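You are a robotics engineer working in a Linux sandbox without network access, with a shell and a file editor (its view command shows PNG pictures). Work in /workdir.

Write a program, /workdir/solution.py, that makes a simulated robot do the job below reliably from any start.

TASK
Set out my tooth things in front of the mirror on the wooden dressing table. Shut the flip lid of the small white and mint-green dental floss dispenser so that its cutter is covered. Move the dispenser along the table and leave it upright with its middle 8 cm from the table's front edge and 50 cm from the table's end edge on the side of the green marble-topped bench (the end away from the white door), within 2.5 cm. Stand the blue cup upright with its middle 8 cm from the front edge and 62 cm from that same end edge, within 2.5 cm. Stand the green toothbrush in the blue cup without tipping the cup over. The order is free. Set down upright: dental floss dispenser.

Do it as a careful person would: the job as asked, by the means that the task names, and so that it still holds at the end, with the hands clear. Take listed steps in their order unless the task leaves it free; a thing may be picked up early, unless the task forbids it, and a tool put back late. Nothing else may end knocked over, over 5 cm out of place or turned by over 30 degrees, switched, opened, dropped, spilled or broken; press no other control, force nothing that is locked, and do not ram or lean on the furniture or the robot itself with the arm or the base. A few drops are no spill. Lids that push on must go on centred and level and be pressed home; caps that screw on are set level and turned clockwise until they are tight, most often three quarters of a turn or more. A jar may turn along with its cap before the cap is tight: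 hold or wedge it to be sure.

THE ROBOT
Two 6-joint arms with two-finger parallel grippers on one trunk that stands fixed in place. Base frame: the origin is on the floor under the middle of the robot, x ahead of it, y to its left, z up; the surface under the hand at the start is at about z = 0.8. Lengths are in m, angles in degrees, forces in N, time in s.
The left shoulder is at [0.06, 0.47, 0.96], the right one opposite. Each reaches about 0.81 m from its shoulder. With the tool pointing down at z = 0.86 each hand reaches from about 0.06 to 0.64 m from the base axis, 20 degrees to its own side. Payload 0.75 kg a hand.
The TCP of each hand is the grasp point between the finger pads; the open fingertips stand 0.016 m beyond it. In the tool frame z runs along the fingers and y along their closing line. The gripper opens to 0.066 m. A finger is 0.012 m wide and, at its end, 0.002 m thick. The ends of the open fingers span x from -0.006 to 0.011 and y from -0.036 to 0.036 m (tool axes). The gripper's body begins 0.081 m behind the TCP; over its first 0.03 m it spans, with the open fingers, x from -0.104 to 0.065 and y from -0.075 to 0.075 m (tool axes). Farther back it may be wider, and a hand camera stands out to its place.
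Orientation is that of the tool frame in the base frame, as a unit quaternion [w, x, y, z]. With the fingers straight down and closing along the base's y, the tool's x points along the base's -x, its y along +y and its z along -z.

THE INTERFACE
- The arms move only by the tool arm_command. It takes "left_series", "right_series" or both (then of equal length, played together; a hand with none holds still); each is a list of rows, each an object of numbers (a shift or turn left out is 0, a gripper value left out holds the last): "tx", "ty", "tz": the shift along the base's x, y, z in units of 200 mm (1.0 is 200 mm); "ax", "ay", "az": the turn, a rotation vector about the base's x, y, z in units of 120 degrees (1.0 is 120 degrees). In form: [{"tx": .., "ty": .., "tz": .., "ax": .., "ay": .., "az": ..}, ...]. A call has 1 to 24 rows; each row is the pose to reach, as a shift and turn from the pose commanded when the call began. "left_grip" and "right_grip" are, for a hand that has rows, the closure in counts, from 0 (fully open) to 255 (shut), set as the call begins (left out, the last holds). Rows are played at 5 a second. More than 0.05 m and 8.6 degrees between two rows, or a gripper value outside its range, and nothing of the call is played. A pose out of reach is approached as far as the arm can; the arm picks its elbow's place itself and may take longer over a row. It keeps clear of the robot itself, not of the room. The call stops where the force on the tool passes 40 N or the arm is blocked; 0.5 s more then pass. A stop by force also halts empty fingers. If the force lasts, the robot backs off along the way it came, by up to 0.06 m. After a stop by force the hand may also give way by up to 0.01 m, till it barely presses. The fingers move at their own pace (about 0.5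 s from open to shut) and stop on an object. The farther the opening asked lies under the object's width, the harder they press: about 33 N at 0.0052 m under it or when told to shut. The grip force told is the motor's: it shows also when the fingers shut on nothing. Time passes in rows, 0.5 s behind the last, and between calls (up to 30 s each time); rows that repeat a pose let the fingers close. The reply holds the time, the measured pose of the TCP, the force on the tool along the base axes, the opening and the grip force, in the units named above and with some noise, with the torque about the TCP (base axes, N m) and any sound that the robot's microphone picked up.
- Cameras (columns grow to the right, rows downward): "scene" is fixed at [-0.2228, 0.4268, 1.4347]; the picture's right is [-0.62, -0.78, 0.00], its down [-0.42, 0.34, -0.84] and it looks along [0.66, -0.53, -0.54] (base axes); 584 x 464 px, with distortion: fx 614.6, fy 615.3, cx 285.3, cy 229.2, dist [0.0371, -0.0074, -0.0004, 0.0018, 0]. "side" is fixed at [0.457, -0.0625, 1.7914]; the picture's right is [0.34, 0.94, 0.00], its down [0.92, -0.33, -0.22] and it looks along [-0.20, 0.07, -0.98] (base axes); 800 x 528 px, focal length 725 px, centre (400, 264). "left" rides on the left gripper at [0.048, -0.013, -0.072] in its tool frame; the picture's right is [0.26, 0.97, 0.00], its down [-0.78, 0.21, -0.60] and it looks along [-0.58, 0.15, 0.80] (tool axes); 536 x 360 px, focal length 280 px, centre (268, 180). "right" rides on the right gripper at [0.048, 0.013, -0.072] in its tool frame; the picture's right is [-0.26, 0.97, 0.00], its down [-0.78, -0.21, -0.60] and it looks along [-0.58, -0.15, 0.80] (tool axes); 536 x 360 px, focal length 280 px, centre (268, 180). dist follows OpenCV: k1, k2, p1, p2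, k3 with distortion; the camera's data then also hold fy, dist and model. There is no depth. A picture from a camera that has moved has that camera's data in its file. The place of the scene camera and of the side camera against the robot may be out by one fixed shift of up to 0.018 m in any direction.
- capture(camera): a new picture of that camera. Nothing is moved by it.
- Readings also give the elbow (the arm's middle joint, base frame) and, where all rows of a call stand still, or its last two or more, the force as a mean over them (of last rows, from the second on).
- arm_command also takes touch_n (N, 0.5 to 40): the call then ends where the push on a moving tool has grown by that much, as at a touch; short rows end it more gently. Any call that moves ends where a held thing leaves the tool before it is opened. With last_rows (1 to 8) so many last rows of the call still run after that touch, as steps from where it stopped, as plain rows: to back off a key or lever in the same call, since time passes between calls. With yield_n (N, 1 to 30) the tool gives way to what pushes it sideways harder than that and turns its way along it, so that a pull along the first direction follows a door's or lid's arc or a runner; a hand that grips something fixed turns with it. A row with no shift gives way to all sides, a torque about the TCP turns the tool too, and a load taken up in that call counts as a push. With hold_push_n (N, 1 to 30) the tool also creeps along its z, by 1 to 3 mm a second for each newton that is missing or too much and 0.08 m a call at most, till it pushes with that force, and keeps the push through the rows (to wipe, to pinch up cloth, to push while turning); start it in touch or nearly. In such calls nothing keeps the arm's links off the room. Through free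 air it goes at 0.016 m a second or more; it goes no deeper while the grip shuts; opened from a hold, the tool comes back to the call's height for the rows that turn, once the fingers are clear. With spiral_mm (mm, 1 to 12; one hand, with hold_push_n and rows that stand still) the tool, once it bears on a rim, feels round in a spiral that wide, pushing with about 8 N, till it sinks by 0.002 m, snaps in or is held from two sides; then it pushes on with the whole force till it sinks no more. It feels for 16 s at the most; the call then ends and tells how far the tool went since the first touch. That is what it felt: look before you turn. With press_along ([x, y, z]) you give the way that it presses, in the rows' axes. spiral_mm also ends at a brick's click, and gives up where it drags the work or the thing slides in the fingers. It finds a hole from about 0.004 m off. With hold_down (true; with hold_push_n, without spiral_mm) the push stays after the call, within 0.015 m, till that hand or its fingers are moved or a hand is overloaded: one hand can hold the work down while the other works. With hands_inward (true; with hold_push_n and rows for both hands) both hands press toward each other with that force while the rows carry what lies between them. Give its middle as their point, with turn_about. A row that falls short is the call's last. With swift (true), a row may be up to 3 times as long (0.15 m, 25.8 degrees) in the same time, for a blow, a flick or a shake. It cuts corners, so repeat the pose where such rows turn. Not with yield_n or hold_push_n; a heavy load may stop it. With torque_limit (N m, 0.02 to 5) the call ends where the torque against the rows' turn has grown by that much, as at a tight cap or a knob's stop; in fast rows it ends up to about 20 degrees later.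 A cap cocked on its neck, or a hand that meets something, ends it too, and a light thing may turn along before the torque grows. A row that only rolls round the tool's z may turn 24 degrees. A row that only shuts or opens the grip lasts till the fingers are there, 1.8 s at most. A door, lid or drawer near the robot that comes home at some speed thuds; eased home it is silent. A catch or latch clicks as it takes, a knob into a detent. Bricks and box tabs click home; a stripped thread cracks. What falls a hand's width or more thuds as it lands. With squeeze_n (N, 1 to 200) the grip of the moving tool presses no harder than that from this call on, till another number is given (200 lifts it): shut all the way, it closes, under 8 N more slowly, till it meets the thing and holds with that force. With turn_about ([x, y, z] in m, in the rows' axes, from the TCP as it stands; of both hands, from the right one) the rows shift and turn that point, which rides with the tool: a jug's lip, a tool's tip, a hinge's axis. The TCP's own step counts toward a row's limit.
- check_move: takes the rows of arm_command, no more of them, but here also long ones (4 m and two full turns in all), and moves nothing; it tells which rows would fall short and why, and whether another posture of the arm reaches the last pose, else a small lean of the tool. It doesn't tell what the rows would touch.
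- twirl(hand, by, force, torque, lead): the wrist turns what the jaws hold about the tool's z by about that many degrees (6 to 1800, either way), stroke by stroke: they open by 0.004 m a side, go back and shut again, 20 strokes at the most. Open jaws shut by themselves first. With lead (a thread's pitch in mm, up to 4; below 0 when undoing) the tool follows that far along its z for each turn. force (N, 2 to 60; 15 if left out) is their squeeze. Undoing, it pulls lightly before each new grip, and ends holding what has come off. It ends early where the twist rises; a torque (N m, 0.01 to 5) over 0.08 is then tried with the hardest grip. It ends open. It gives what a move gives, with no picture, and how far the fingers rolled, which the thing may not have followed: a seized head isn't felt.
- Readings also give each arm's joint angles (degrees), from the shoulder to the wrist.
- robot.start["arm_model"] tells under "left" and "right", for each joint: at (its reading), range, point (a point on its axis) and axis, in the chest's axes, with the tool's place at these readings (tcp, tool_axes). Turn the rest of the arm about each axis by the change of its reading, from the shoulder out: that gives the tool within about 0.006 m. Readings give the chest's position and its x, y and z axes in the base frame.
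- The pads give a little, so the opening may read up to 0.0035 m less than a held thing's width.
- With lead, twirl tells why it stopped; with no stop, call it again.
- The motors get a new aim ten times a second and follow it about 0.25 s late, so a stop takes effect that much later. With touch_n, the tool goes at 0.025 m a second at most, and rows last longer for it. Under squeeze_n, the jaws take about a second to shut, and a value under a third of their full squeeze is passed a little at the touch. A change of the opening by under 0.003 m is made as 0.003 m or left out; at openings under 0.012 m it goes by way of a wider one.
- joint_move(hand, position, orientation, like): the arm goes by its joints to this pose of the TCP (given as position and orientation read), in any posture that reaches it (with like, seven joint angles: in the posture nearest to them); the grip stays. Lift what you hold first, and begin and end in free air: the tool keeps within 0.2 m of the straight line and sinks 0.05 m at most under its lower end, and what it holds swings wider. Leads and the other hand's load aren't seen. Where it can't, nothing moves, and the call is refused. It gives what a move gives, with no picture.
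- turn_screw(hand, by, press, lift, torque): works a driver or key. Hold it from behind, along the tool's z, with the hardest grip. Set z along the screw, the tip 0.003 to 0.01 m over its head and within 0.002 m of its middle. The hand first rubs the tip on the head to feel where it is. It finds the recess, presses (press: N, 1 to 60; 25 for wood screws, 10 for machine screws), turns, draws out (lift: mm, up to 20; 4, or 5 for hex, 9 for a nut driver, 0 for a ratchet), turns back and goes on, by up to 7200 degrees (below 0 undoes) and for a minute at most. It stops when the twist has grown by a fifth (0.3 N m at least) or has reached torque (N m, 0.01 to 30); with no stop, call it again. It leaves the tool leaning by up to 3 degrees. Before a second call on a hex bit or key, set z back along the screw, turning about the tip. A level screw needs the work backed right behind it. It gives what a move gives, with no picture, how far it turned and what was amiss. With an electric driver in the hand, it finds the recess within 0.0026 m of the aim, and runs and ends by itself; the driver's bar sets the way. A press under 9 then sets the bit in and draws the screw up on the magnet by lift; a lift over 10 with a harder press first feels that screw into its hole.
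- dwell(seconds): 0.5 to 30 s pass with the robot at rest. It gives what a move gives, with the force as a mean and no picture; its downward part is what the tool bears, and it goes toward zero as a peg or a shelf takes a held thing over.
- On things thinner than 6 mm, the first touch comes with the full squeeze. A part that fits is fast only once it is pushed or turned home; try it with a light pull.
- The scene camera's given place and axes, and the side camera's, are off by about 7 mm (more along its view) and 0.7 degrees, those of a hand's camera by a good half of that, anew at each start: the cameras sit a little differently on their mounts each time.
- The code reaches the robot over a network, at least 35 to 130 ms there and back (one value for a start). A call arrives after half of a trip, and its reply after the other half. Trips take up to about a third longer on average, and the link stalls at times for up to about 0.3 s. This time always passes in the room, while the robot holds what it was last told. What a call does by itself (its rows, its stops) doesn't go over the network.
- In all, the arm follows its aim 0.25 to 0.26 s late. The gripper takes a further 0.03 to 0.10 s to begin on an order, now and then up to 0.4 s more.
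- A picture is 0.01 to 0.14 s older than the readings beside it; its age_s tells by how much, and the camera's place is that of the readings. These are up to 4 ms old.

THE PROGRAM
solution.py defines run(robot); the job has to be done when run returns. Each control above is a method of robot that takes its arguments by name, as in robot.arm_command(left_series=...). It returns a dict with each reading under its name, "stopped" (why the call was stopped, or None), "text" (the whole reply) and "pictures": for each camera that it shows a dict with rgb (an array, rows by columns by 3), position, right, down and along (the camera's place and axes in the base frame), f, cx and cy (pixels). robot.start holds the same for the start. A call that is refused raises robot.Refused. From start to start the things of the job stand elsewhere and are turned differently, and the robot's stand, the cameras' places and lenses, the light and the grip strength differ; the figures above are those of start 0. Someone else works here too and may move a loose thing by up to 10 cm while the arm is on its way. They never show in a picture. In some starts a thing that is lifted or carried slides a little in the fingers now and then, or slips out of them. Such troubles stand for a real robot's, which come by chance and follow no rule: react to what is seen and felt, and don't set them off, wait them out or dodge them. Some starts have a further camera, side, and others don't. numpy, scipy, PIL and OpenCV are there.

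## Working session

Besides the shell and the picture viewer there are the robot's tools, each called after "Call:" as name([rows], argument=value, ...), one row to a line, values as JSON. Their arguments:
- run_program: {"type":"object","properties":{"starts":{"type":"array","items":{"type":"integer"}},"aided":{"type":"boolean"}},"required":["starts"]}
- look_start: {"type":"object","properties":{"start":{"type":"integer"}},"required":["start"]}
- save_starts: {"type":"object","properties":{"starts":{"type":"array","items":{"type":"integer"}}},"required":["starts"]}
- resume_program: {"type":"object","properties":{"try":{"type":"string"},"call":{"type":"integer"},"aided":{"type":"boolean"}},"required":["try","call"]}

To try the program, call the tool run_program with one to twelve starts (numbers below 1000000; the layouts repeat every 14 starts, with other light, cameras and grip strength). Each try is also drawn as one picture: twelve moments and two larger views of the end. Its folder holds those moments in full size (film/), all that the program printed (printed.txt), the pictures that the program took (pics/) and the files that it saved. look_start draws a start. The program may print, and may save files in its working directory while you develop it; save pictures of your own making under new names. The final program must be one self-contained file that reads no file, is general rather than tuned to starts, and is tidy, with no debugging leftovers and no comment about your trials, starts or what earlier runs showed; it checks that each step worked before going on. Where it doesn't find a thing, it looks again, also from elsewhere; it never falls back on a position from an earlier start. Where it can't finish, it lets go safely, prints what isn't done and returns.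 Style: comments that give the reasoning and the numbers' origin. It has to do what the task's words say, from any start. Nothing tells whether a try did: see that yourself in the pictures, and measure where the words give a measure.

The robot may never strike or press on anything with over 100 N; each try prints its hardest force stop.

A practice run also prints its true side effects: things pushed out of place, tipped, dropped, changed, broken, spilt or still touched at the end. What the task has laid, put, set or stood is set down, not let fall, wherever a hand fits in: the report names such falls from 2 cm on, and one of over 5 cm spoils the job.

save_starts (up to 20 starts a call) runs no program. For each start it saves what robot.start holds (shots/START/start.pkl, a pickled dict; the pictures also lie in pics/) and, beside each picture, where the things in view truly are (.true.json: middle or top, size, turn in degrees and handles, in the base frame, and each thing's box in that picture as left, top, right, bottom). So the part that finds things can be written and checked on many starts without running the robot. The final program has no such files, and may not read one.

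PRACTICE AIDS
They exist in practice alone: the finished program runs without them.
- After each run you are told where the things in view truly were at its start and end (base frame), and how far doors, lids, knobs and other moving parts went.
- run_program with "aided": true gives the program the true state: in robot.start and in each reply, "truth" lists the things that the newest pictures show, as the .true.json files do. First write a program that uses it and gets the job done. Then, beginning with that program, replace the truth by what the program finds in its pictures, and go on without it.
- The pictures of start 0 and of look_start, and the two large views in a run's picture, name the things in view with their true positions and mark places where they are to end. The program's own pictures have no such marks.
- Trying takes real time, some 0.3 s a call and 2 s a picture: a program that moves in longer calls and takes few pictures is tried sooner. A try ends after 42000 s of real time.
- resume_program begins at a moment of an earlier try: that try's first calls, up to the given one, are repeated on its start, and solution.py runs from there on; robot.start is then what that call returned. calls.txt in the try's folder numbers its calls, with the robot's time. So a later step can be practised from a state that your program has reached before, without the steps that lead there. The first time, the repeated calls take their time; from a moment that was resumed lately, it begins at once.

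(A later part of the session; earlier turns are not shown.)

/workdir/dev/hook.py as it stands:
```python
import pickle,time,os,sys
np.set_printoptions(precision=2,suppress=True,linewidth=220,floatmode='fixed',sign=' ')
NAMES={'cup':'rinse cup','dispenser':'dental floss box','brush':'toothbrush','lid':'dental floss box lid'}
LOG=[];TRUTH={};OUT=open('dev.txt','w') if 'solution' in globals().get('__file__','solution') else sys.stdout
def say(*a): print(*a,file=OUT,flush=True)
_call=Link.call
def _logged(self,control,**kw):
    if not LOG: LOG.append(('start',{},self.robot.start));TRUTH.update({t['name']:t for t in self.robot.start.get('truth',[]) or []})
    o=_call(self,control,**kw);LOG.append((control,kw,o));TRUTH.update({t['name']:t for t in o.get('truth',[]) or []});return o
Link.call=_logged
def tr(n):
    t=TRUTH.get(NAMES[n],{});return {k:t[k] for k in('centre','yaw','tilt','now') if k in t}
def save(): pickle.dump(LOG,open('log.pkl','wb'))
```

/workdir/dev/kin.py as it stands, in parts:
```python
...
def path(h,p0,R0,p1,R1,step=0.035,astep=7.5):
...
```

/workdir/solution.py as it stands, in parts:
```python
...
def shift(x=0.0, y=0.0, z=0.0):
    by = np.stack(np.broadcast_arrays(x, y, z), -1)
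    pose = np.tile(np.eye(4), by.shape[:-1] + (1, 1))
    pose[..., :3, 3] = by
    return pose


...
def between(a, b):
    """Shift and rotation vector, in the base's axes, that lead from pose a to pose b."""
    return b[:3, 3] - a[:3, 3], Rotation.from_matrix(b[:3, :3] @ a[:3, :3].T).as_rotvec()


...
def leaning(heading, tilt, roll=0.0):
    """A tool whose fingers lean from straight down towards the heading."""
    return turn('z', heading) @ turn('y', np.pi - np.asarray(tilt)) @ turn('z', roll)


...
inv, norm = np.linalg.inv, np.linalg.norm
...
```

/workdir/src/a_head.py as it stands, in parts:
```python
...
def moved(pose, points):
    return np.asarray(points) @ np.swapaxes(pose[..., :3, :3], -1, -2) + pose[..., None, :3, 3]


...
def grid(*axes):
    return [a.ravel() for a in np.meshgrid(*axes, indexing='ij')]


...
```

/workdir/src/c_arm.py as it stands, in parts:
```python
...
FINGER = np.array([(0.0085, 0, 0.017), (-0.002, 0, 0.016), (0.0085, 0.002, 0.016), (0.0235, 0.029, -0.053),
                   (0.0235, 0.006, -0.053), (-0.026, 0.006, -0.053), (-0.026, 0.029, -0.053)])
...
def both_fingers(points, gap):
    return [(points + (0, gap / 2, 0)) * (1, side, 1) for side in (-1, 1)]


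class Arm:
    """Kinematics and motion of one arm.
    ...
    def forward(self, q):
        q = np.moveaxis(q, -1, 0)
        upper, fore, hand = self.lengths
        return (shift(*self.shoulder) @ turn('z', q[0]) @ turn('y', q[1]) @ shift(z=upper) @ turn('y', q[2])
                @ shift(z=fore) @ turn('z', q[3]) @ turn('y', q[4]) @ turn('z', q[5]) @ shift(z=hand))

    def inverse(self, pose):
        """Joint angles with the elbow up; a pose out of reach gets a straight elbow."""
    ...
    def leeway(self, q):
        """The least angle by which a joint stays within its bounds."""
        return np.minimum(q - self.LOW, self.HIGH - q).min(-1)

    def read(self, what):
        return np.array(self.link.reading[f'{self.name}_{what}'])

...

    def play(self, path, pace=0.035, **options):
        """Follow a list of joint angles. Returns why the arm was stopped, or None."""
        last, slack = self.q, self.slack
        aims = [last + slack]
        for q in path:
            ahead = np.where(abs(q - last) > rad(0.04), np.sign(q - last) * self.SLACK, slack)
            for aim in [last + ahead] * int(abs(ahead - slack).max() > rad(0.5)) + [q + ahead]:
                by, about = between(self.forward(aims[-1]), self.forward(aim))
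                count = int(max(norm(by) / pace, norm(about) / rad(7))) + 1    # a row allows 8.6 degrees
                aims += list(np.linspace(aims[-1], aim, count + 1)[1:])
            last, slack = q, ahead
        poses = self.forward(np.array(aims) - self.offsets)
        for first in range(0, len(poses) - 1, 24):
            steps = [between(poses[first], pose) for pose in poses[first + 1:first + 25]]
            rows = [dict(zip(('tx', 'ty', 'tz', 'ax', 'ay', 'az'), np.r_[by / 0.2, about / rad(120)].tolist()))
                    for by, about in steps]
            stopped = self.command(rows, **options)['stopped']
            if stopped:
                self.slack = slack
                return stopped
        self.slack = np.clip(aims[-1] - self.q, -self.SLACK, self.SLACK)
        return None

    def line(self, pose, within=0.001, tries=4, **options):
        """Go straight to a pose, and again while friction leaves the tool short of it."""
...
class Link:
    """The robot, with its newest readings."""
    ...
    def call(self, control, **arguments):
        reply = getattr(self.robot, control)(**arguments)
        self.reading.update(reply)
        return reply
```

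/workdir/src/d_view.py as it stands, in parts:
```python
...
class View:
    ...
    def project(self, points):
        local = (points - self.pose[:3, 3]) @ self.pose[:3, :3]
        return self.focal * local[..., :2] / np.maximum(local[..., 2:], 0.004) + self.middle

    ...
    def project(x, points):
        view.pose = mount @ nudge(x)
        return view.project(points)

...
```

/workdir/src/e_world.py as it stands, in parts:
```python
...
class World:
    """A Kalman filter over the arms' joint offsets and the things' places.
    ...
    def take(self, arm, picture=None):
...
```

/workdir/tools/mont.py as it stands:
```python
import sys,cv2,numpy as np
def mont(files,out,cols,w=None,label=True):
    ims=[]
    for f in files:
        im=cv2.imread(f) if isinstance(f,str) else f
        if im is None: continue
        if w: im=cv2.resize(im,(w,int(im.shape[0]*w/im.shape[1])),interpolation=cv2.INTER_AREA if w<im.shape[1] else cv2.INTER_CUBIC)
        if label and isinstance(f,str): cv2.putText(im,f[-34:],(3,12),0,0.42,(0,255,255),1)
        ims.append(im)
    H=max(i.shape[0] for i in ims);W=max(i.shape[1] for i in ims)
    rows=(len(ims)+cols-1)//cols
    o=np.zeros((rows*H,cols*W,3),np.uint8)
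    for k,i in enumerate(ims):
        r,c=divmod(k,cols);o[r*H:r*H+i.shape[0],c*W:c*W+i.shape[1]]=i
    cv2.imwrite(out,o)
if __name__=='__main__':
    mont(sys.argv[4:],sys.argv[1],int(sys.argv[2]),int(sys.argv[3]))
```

View /workdir/view/a.png

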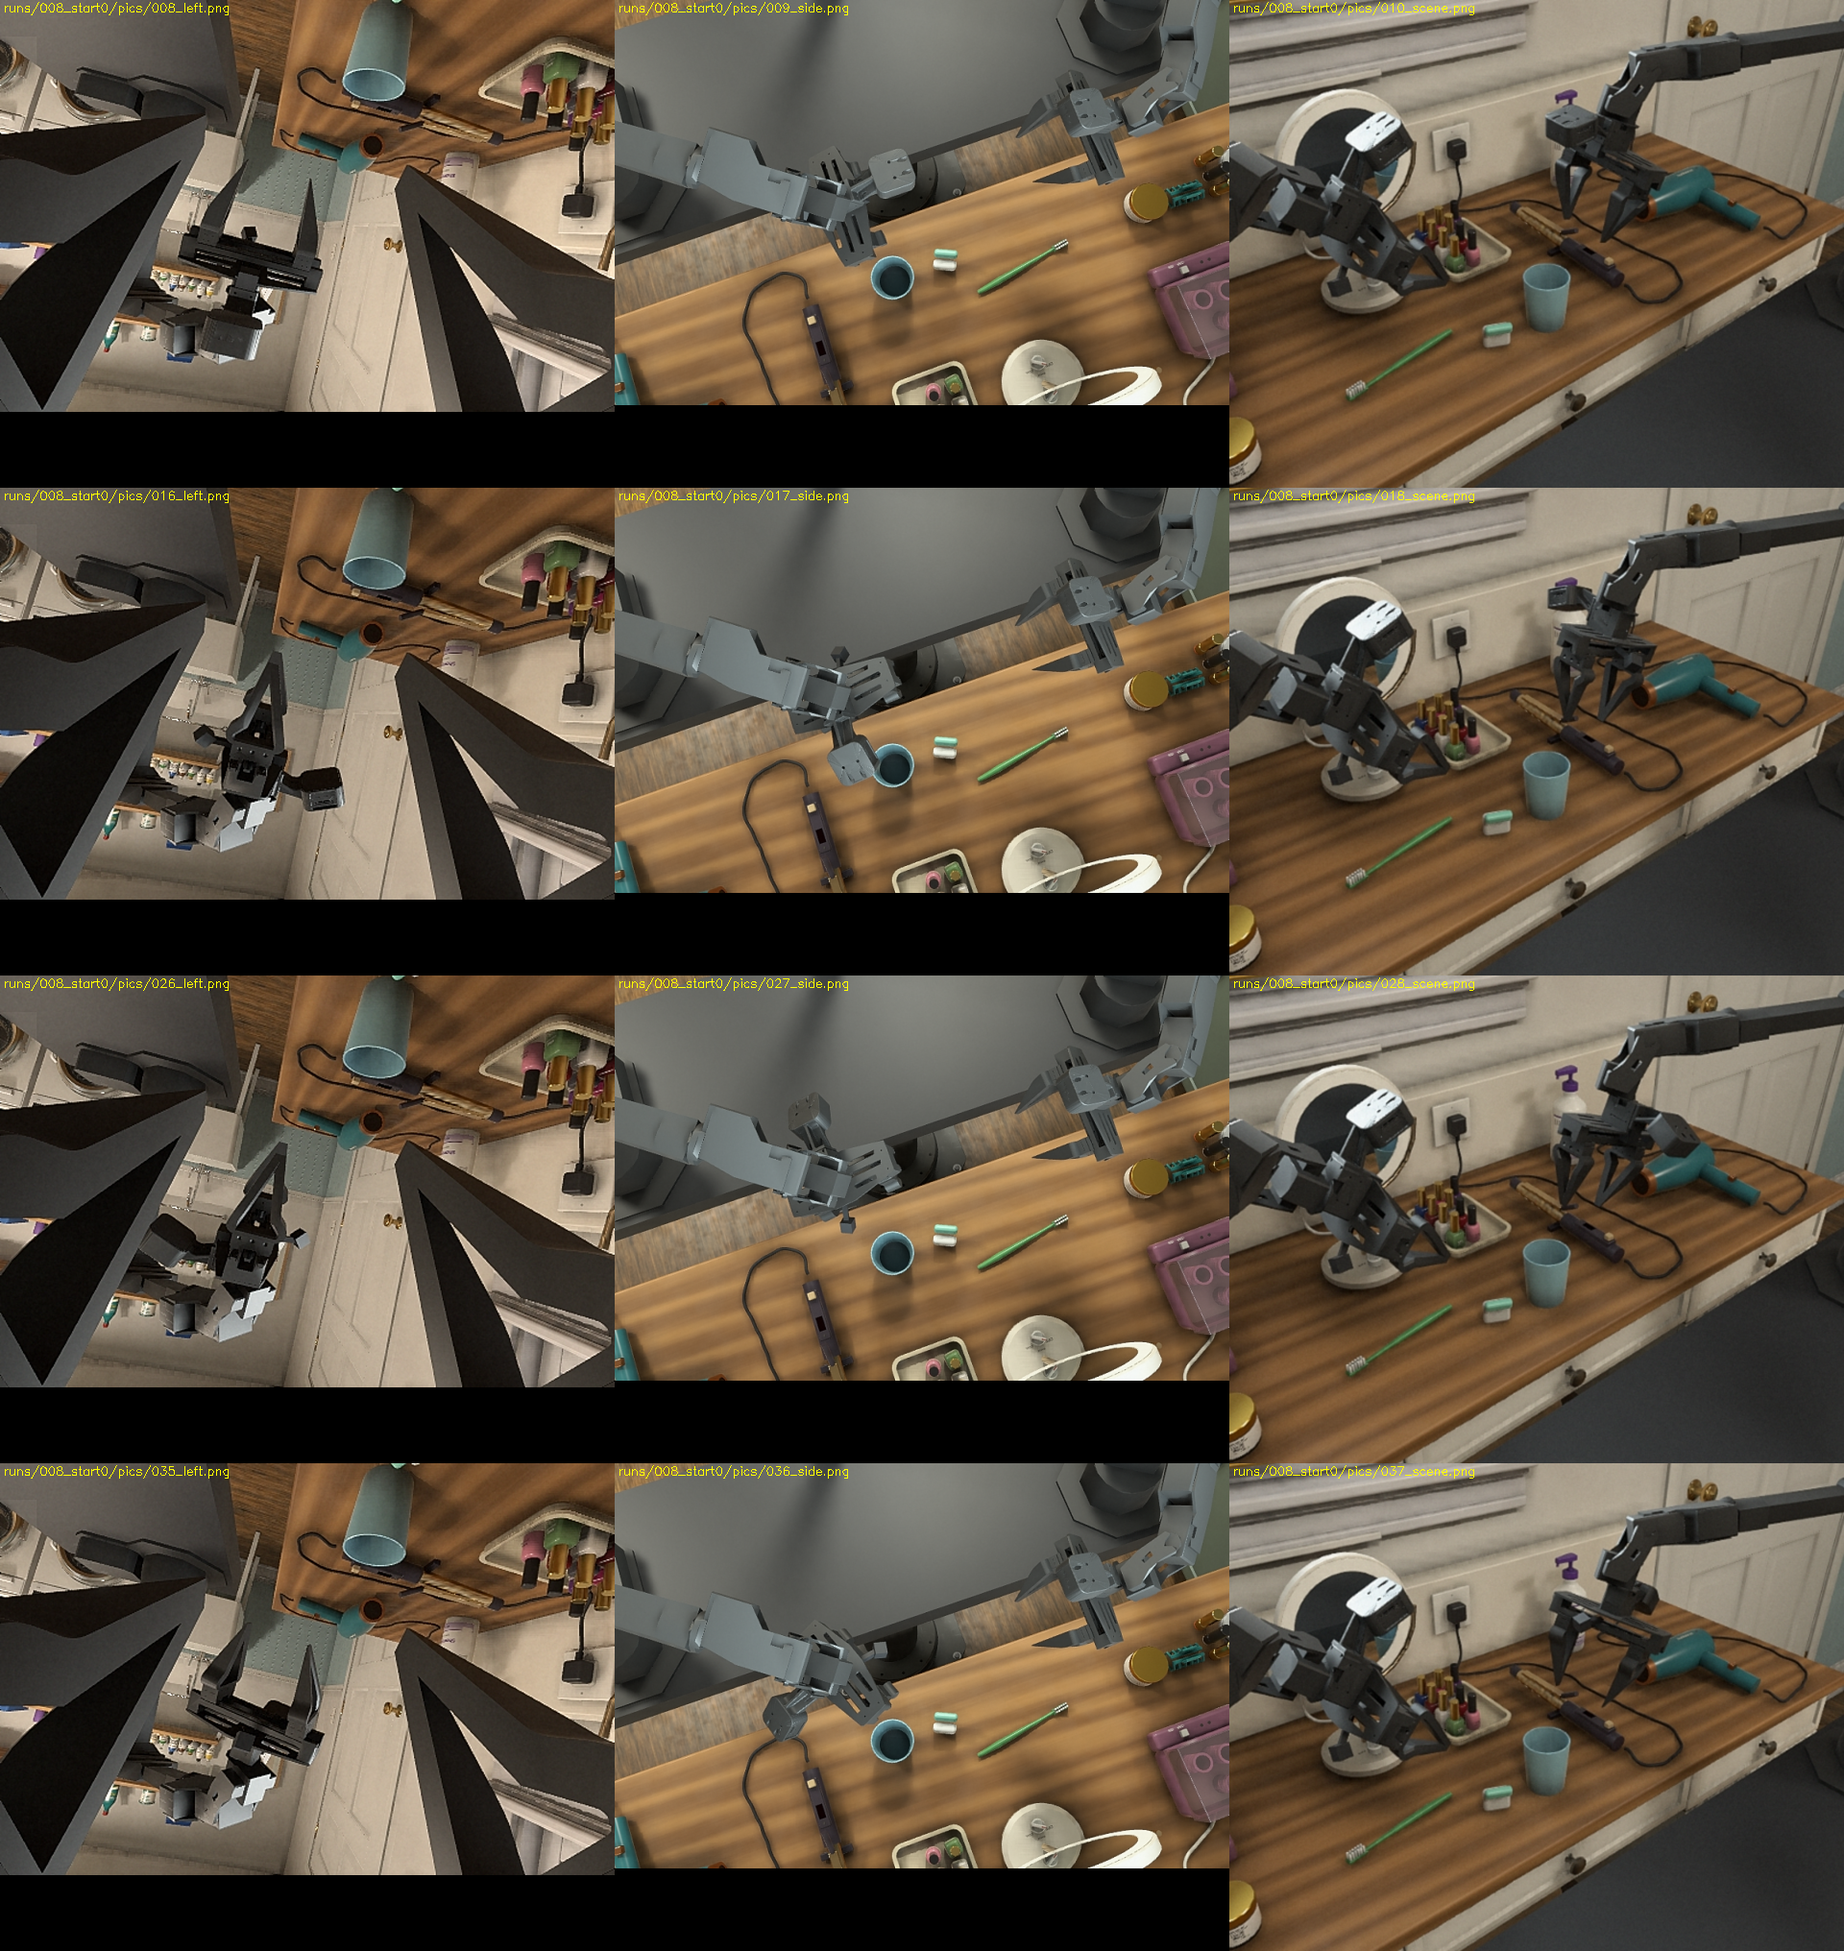

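```bash
cd /workdir && cat > tools/t8.py <<'E'
import sys,pickle,time,glob
exec(''.join(open(f).read() for f in sorted(glob.glob('src/[a-e]_*.py'))))
sys.path.insert(0,'tools');from mont import mont
class R: pass
L=pickle.load(open('runs/008_start0/log.pkl','rb'));r=R();r.start=L[0][2]
link=Link(r);arms={h:Arm(link,h) for h in('left','right')};W=World(link,list(arms.values()))
W.x[:12]=rad([0.44,0.27,-0.06,0.07,0.73,0.63,1.18,0.54,-0.48,-1.36,-1.90,-0.28]);arms['left'].offsets=W.x[:6];arms['right'].offsets=W.x[6:12]
def box(x,y,z): return np.stack(grid(x,y,z),-1)
B=[box((-.02,.02),(-.075,.075),(-.11,-.068)),box((-.104,-.055),(-.025,.025),(-.125,-.085)),box((-.06,0),(-.015,.015),(-.135,-.10)),box((.044,.065),(.003,.025),(-.09,-.068)),box((-.028,.028),(-.025,.025),(-.22,-.11))]
ims=[]
for n,kw,o in L[1:]:
    link.reading.update(o)
    if n=='capture' and kw['camera']=='left':
        v=W.take(arms['left'],o['pictures']['left']);P=arms['right'].pose;s=4
        im=cv2.resize(np.clip((v.rgb[:,:,::-1]/255.)**.55*255,0,255).astype(np.uint8),None,fx=s,fy=s,interpolation=cv2.INTER_CUBIC)
        for b in B+both_fingers(FINGER,.066): cv2.polylines(im,[cv2.convexHull(np.round(v.project(moved(P,b))*s+1.5).astype(np.int32))],True,(0,0,255),1)
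        ims.append(im[480:1360,520:1320])
mont(ims,'view/a.png',2)
E
python3 tools/t8.py
```

```text
(no output)
```

View /workdir/view/a.png

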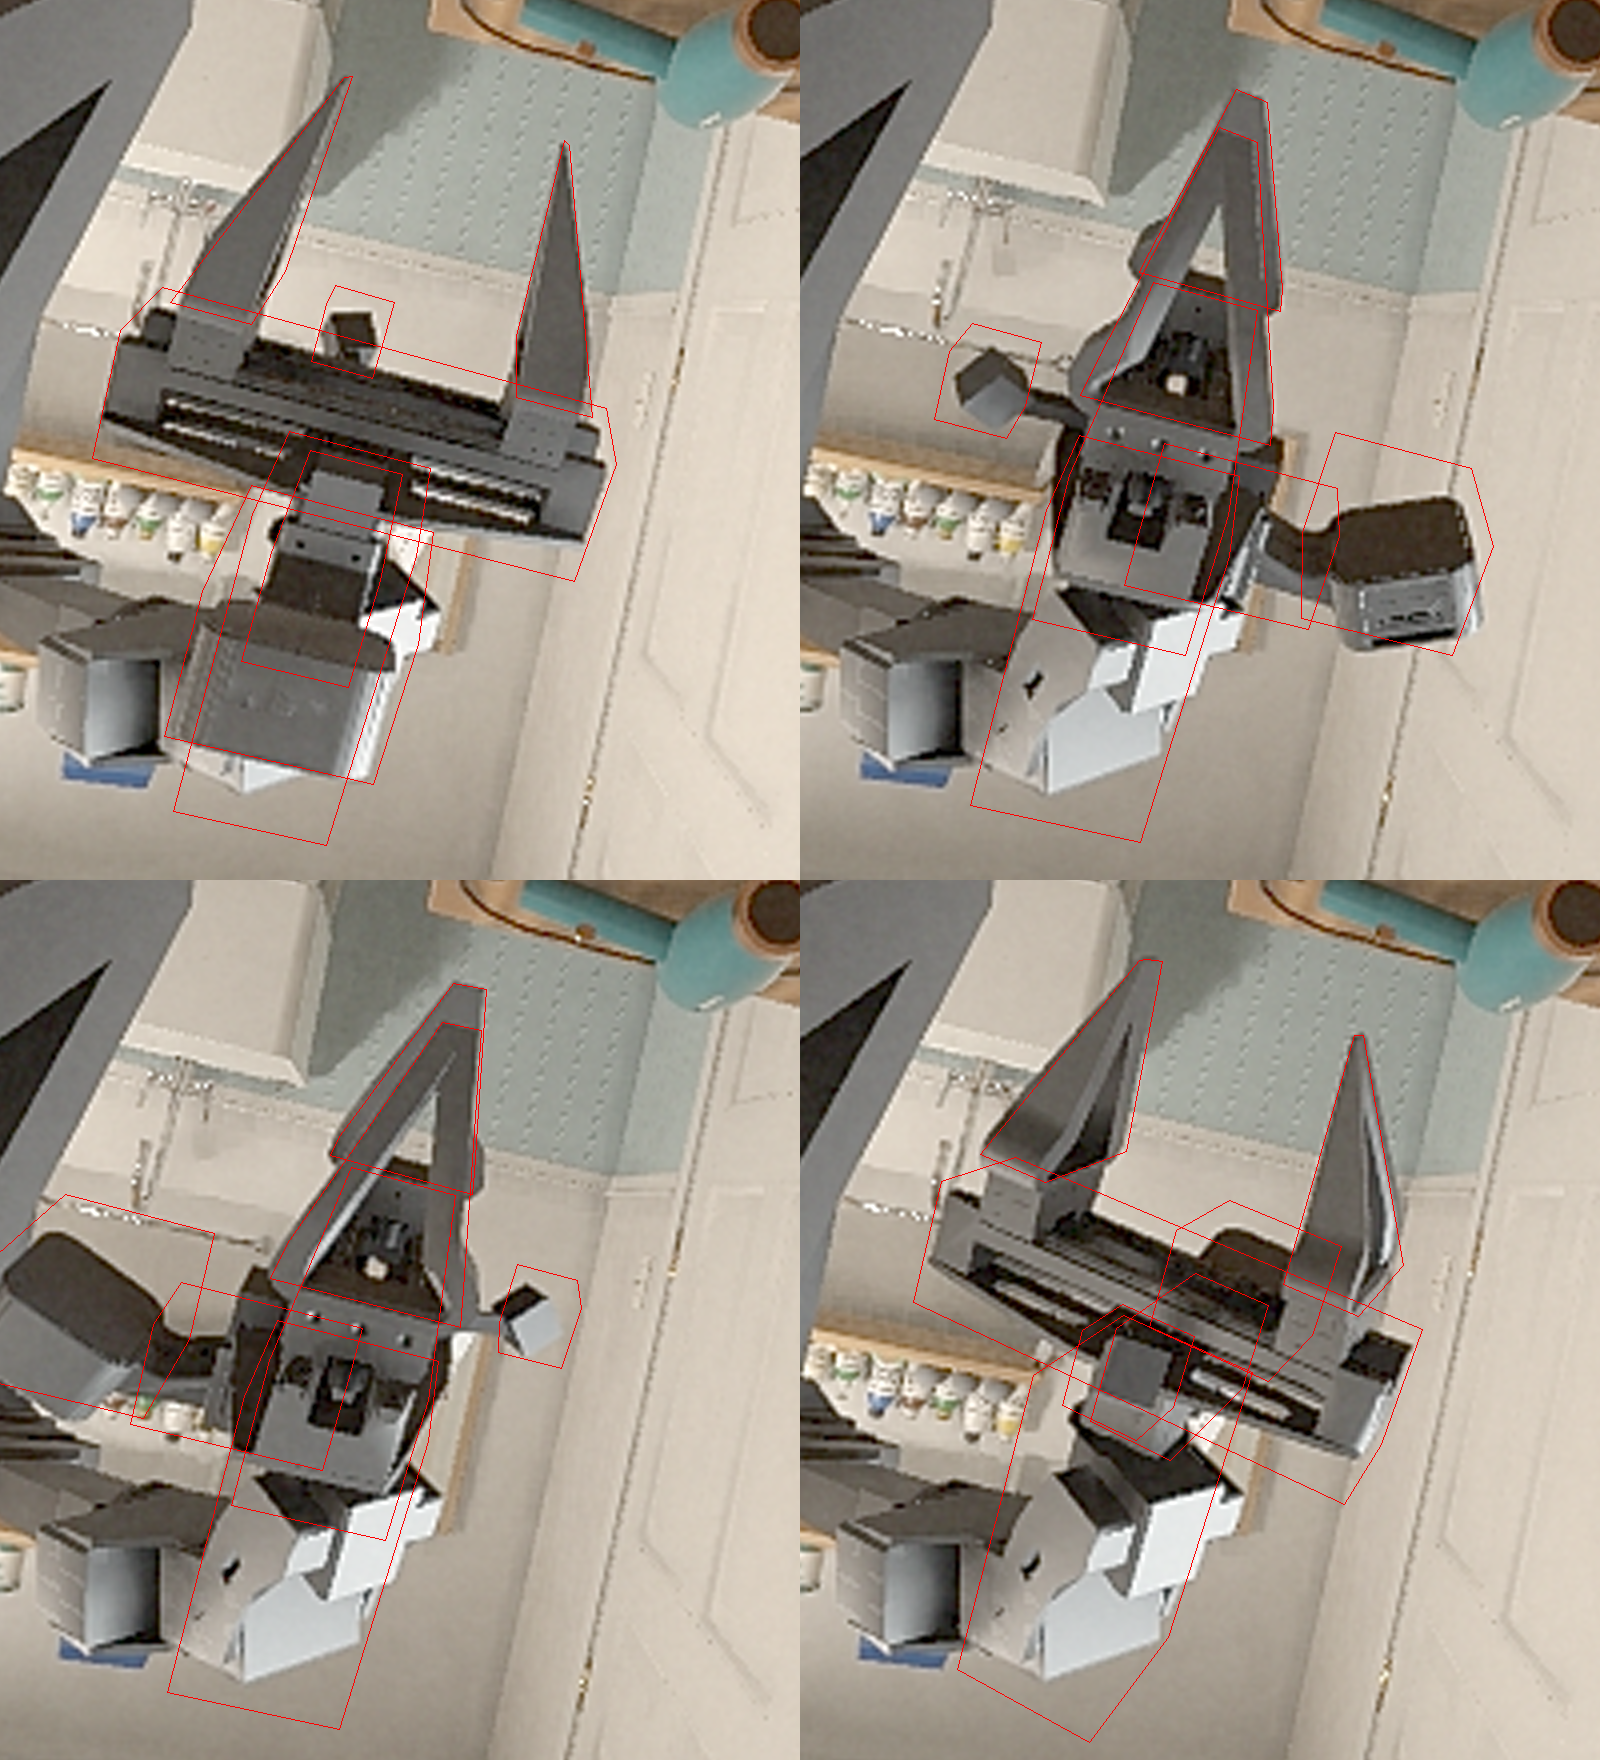

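```bash
cd /workdir && python3 - <<'E'
import re
s=open('src/c_arm.py').read()
old=s[s.index("            for aim in [last + ahead]"):s.index("            last, slack = q, ahead")]
new='''            pending = [q + ahead] + [last + ahead] * int(abs(ahead - slack).max() > rad(0.5))
            while pending:                  # halve each step until it fits into a row
                by, about = between(self.forward(aims[-1]), self.forward(pending[-1]))
                if norm(by) > pace or max(norm(about), abs(pending[-1] - aims[-1]).max()) > rad(8.3):
                    pending.append((aims[-1] + pending[-1]) / 2)
                else:
                    aims.append(pending.pop())
'''
s=s.replace(old,new).replace('pace=0.035','pace=0.045')
open('src/c_arm.py','w').write(s)
E
cat > dev/e6.py <<'E'
def aim(W,arm,target,heading,tilt,roll,dist):
    P=leaning(rad(heading),rad(tilt),rad(roll));d=np.array([-.3,0,.954])
    P[:3,3]=target-P[:3,:3]@(W.mounts[arm][1][:3,3]+d*dist);return P
def run(robot):
    link=Link(robot);arms=L,R=Arm(link,'left'),Arm(link,'right');W=World(link,arms)
    try:
        park={a:shift(.25,.42*a.side,1.1)@leaning(0,0) for a in arms}
        def go(a,P):
            q=a.inverse(P);say(a.name,P[:3,3],np.degrees(q),np.degrees(a.leeway(q)));a.play([q])
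        go(R,park[R])
        for a in arms:
            for y,h,t,r,d in((0,55,5,0,.3),(.03,20,30,40,.28),(-.02,100,25,-80,.28),(-.08,55,35,100,.3),(.06,70,20,-150,.3),(.18,30,0,0,.3)):
                go(a,aim(W,a,np.array([.38,y*a.side-.03,.81]),-h*a.side,t,r*a.side,d));link.call('capture',camera=a.name)
            if a is L:
                for x,y,h,t,r in((.38,.4,0,0,0),(.36,.6,40,0,0),(.38,.6,0,15,-60)):
                    go(a,aim(W,a,np.array([x,y,.8]),h,t,r,.34));link.call('capture',camera=a.name)
            go(a,park[a])
        if abs(TRUTH['rinse cup']['centre'][1]+.079)>.002: return
        for t,r in((45,0),(55,0),(50,90),(45,160)):
            P=shift(.33,-.1,.97)@leaning(rad(90),rad(t),rad(r));Q=shift(.33,.1,.97)@leaning(rad(-90),rad(t))
            R.play([R.inverse(P)]);L.play([L.inverse(Q)]);R.line(P);L.line(Q)
            o=robot.check_move(right_series=[dict(ty=.01*k/.2) for k in range(1,22)]);say(t,r,o['text'][:500])
    finally: save()
E
cat src/[a-e]_*.py dev/hook.py dev/e6.py > solution.py
```

```text
(no output)
```

Call:
run_program(starts=[0,21,38], aided=true)

```text
start 0: the program ran to its end; ended at 67 s after 37 calls; force stops 0; side effects: none; picture: runs/009_start0/film.png
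truly, at the start (base frame, m): dental floss box lid middle [0.367, 0.019, 0.842], turned to 110.0 degrees (shut 0.0, open 130.0); dental floss box middle [0.382, 0.012, 0.818], turned 66.0 degrees; dressing table top [0.362, -0.06, 0.8], turned -90.0 degrees; rinse cup middle [0.378, -0.079, 0.843], turned -162.0 degrees; toothbrush middle [0.43, 0.141, 0.808], turned 100.0 degrees; curling iron switch middle [0.396, -0.23, 0.841], slid to 0.0 (shut 0.0, open 0.022); mirror face middle [0.623, 0.1, 1.035], turned to 0.0 degrees (shut 0.0, open 40.0); hair wax jar lid middle [0.4, 0.382, 0.843], turned -91.0 degrees; curling iron middle [0.513, -0.23, 0.821], turned 0.0 degrees; hair wax jar middle [0.4, 0.382, 0.823], turned -91.0 degrees; nail polish bottle cap middle [0.574, -0.078, 0.855], turned -85.0 degrees; nail polish bottle cap middle [0.574, -0.042, 0.855], turned -82.0 degrees; lighted mirror dial middle [0.586, 0.1, 0.835], turned to 0.0 degrees (shut 0.0, open 120.0); curling iron clamp middle [0.546, -0.23, 0.844], turned to -0.0 degrees (shut 0.0, open 25.0); nail polish bottle middle [0.574, -0.078, 0.825], turned -85.0 degrees; nail polish bottle middle [0.574, -0.042, 0.825], turned -82.0 degrees
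truly, at the end (base frame, m): dental floss box lid middle [0.367, 0.019, 0.842], turned to 110.0 degrees (shut 0.0, open 130.0); dental floss box middle [0.382, 0.012, 0.818], turned 66.0 degrees; dressing table top [0.362, -0.06, 0.8], turned -90.0 degrees; rinse cup middle [0.46, -0.032, 0.843], turned -162.0 degrees; toothbrush middle [0.43, 0.141, 0.808], turned 100.0 degrees; lipstick cap middle [0.36, 0.52, 0.847], turned -94.0 degrees; hair wax jar lid middle [0.4, 0.382, 0.843], turned -91.0 degrees; lipstick cap middle [0.391, 0.521, 0.847], turned -89.0 degrees; lipstick middle [0.36, 0.52, 0.832], turned -94.0 degrees; lipstick cap middle [0.42, 0.52, 0.847], turned -84.0 degrees; hair wax jar middle [0.4, 0.382, 0.823], turned -91.0 degrees; claw hair clip jaw middle [0.396, 0.462, 0.815], turned to -0.0 degrees (shut 0.0, open 38.0); lipstick middle [0.391, 0.521, 0.832], turned -89.0 degrees; hair dryer switch middle [0.393, -0.556, 0.843], slid to -0.0 (shut 0.0, open 0.024); claw hair clip middle [0.416, 0.461, 0.822], turned -92.0 degrees; lipstick middle [0.42, 0.52, 0.832], turned -84.0 degrees
truly, parts that move: dental floss box lid turns from 0 (shut) to 130 (open) degrees: 110 at the start, 110 to 110 on the way, 110 at the end; curling iron switch slides from 0 (shut) to 22 (open) mm: 0 at the start, 0 to 0 on the way, 0 at the end; mirror face turns from 0 (shut) to 40 (open) degrees: 0 at the start, 0 to 0 on the way, 0 at the end; lighted mirror dial turns from 0 (shut) to 120 (open) degrees: 0 at the start, 0 to 0 on the way, 0 at the end; curling iron clamp turns from 0 (shut) to 25 (open) degrees: -0 at the start, -0 to -0 on the way, -0 at the end; hair dryer switch slides from 0 (shut) to 24 (open) mm: -0 at the start, -0 to -0 on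 the way, -0 at the end; center dresser drawer slides from 0 (shut) to 328 (open) mm: 0 at the start, 0 to 0 on the way, 0 at the end; heated roller set switch slides from 0 (shut) to 16 (open) mm: 0 at the start, 0 to 0 on the way, 0 at the end

start 21: the program ran to its end; ended at 68 s after 37 calls; force stops 0; side effects: none; picture: runs/009_start21/film.png
truly, at the start (base frame, m): dental floss box lid middle [0.301, -0.155, 0.842], turned to 110.0 degrees (shut 0.0, open 130.0); dental floss box middle [0.287, -0.164, 0.818], turned -56.0 degrees; dressing table top [0.362, -0.16, 0.8], turned -90.0 degrees; rinse cup middle [0.422, -0.044, 0.843], turned -1.0 degrees; toothbrush middle [0.441, 0.02, 0.808], turned -180.0 degrees; curling iron switch middle [0.396, -0.33, 0.841], slid to 0.0 (shut 0.0, open 0.022); curling iron middle [0.513, -0.33, 0.821], turned 0.0 degrees; curling iron clamp middle [0.546, -0.33, 0.844], turned to -0.0 degrees (shut 0.0, open 25.0); hair wax jar lid middle [0.4, 0.282, 0.843], turned -91.0 degrees; mirror face middle [0.623, 0.0, 1.035], turned to 0.0 degrees (shut 0.0, open 40.0); hair wax jar middle [0.4, 0.282, 0.823], turned -91.0 degrees; nail polish bottle cap middle [0.574, -0.178, 0.855], turned -85.0 degrees; curling iron cord middle [0.548, -0.379, 0.809]; nail polish bottle cap middle [0.574, -0.142, 0.855], turned -82.0 degrees; nail polish bottle middle [0.574, -0.178, 0.825], turned -85.0 degrees; nail polish bottle cap middle [0.61, -0.178, 0.855], turned -81.0 degrees
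truly, at the end (base frame, m): dental floss box lid middle [0.301, -0.155, 0.842], turned to 110.0 degrees (shut 0.0, open 130.0); dental floss box middle [0.287, -0.164, 0.818], turned -56.0 degrees; dressing table top [0.362, -0.16, 0.8], turned -90.0 degrees; rinse cup middle [0.422, -0.044, 0.843], turned -1.0 degrees; toothbrush middle [0.441, 0.02, 0.808], turned -180.0 degrees; lipstick cap middle [0.36, 0.42, 0.847], turned -94.0 degrees; lipstick cap middle [0.391, 0.421, 0.847], turned -89.0 degrees; lipstick middle [0.36, 0.42, 0.832], turned -94.0 degrees; lipstick cap middle [0.42, 0.42, 0.847], turned -84.0 degrees; lipstick middle [0.391, 0.421, 0.832], turned -89.0 degrees; curling iron switch middle [0.396, -0.33, 0.841], slid to 0.0 (shut 0.0, open 0.022); hair wax jar lid middle [0.4, 0.282, 0.843], turned -91.0 degrees; lipstick middle [0.42, 0.42, 0.832], turned -84.0 degrees; eye shadow compact lid middle [0.39, 0.482, 0.815], turned to -0.0 degrees (shut 0.0, open 115.0); claw hair clip jaw middle [0.396, 0.362, 0.815], turned to -0.0 degrees (shut 0.0, open 38.0); eye shadow compact middle [0.391, 0.482, 0.805], turned -89.0 degrees
truly, parts that move: dental floss box lid turns from 0 (shut) to 130 (open) degrees: 110 at the start, 110 to 110 on the way, 110 at the end; curling iron switch slides from 0 (shut) to 22 (open) mm: 0 at the start, 0 to 0 on the way, 0 at the end; curling iron clamp turns from 0 (shut) to 25 (open) degrees: -0 at the start, -0 to -0 on the way, -0 at the end; mirror face turns from 0 (shut) to 40 (open) degrees: 0 at the start, 0 to 0 on the way, 0 at the end; hair dryer switch slides from 0 (shut) to 24 (open) mm: -0 at the start, -0 to -0 on the way, -0 at the end; lighted mirror dial turns from 0 (shut) to 120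 (open) degrees: 0 at the start, 0 to 0 on the way, 0 at the end; heated roller set switch slides from 0 (shut) to 16 (open) mm: 0 at the start, 0 to 0 on the way, 0 at the end; claw hair clip jaw turns from 0 (shut) to 38 (open) degrees: -0 at the start, -0 to -0 on the way, -0 at the end

start 38: the program ran to its end; ended at 109 s after 67 calls; force stops 0; side effects: none; picture: runs/009_start38/film.png
truly, at the start (base frame, m): dental floss box lid middle [0.33, -0.073, 0.842], turned to 110.0 degrees (shut 0.0, open 130.0); dental floss box middle [0.344, -0.082, 0.818], turned 58.0 degrees; dressing table top [0.412, -0.06, 0.8], turned -90.0 degrees; rinse cup middle [0.474, -0.078, 0.843], turned 0.0 degrees; toothbrush middle [0.453, 0.088, 0.808], turned 89.0 degrees; curling iron switch middle [0.446, -0.23, 0.841], slid to 0.0 (shut 0.0, open 0.022); curling iron middle [0.563, -0.23, 0.821], turned 0.0 degrees; hair wax jar lid middle [0.45, 0.382, 0.843], turned -91.0 degrees; curling iron clamp middle [0.596, -0.23, 0.844], turned to -0.0 degrees (shut 0.0, open 25.0); mirror face middle [0.673, 0.1, 1.035], turned to 0.0 degrees (shut 0.0, open 40.0); hair wax jar middle [0.45, 0.382, 0.823], turned -91.0 degrees; nail polish bottle cap middle [0.624, -0.078, 0.855], turned -85.0 degrees; nail polish bottle cap middle [0.624, -0.042, 0.855], turned -82.0 degrees; curling iron cord middle [0.598, -0.279, 0.809]; lighted mirror dial middle [0.636, 0.1, 0.835], turned to 0.0 degrees (shut 0.0, open 120.0); nail polish bottle middle [0.624, -0.078, 0.825], turned -85.0 degrees
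truly, at the end (base frame, m): dental floss box lid middle [0.33, -0.073, 0.842], turned to 110.0 degrees (shut 0.0, open 130.0); dental floss box middle [0.344, -0.082, 0.818], turned 58.0 degrees; dressing table top [0.412, -0.06, 0.8], turned -90.0 degrees; rinse cup middle [0.474, -0.078, 0.843], turned 0.0 degrees; toothbrush middle [0.453, 0.088, 0.808], turned 89.0 degrees; curling iron switch middle [0.446, -0.23, 0.841], slid to 0.0 (shut 0.0, open 0.022); curling iron middle [0.563, -0.23, 0.821], turned 0.0 degrees; nail polish bottle cap middle [0.624, -0.078, 0.855], turned -85.0 degrees; nail polish bottle cap middle [0.624, -0.042, 0.855], turned -82.0 degrees; curling iron clamp middle [0.596, -0.23, 0.844], turned to -0.0 degrees (shut 0.0, open 25.0); nail polish bottle middle [0.624, -0.078, 0.825], turned -85.0 degrees; hair wax jar lid middle [0.45, 0.382, 0.843], turned -91.0 degrees; nail polish bottle middle [0.624, -0.042, 0.825], turned -82.0 degrees; lighted mirror dial middle [0.636, 0.1, 0.835], turned to 0.0 degrees (shut 0.0, open 120.0); hair wax jar middle [0.45, 0.382, 0.823], turned -91.0 degrees; nail polish bottle cap middle [0.66, -0.078, 0.855], turned -81.0 degrees
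truly, parts that move: dental floss box lid turns from 0 (shut) to 130 (open) degrees: 110 at the start, 110 to 110 on the way, 110 at the end; curling iron switch slides from 0 (shut) to 22 (open) mm: 0 at the start, 0 to 0 on the way, 0 at the end; curling iron clamp turns from 0 (shut) to 25 (open) degrees: -0 at the start, -0 to -0 on the way, -0 at the end; mirror face turns from 0 (shut) to 40 (open) degrees: 0 at the start, 0 to 0 on the way, 0 at the end; lighted mirror dial turns from 0 (shut) to 120 (open) degrees: 0 at the start, 0 to 0 on the way, 0 at the end; hair dryer switch slides from 0 (shut) to 24 (open) mm: -0 at the start, -0 to -0 on the way, -0 at the end; center dresser drawer slides from 0 (shut) to 328 (open) mm: 0 at the start, 0 to 0 on the way, 0 at the end; heated roller set switch slides from 0 (shut) to 16 (open) mm: 0 at the start, 0 to 0 on the way, 0 at the end
```

```bash
cd /workdir && cat runs/009_start0/dev.txt | cut -c1-500; python3 tools/mont.py view/a.png 4 480 $(ls runs/009_start38/pics/*.png | grep -v 000_)
```

```text
right [ 0.25 -0.42  1.10] [ 14.72 -18.96  99.30  -0.00  99.66  14.72] 6.035576238632988
left [ 0.36  0.02  1.01] [-56.30  46.46  35.56   0.11  92.98  -1.29] 15.559414192855103
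left [ 0.29  0.07  0.96] [-70.01  21.59  89.23  28.85  52.54 -24.44] 38.53980680553918
left [ 0.37  0.05  0.97] [-46.32  34.08  67.33 -22.09  64.87 -19.26] 41.92333355270466
left [ 0.35 -0.00  0.99] [-59.47  29.57  74.14   3.87  41.44  93.43] 27.435987353087384
left [ 0.34  0.06  1.01] [ -53.76   24.82   71.99   -6.11   64.06 -132.01] 32.99097722095291
left [ 0.35  0.18  1.02] [-44.67  21.60  73.57   0.00  84.82 -14.67] 33.17674109476847
left [ 0.33  0.41  1.05] [-11.98  -4.62  98.33   0.00  86.29 -11.98] 20.382829849599034
left [ 0.31  0.58  1.05] [ 22.99  -4.74  98.44   0.00  86.30 -17.01] 20.258871817545263
left [ 0.28  0.56  1.03] [ 28.62 -20.36 115.33  -7.49  71.94 -29.88] 4.63685904313991
left [ 0.25  0.42  1.10] [-14.78 -18.97  99.30   0.00  99.67 -14.78] 6.029871135150059
right [ 0.35 -0.09  1.02] [52.70 32.43 57.24  0.20 85.34 -2.31] 32.66441781446117
right [ 0.28 -0.13  0.97] [ 67.72  10.39 103.07 -29.25  49.20  23.70] 35.20217368125061
right [ 0.36 -0.11  0.98] [ 41.03  24.81  79.67  23.75  64.05  12.68] 49.808593660657216
right [ 0.35 -0.06  1.00] [  54.14   18.77   88.68    0.81   37.56 -101.35] 23.55660840674795
right [ 0.34 -0.12  1.02] [  48.41   16.30   81.70    8.08   63.53  125.99] 39.01405965359611
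right [ 0.35 -0.24  1.03] [38.81 13.03 83.22 -0.00 83.75  8.81] 34.24905096277354
right [ 0.25 -0.42  1.10] [ 14.72 -18.96  99.30  -0.00  99.66  14.72] 6.035576238632988
```

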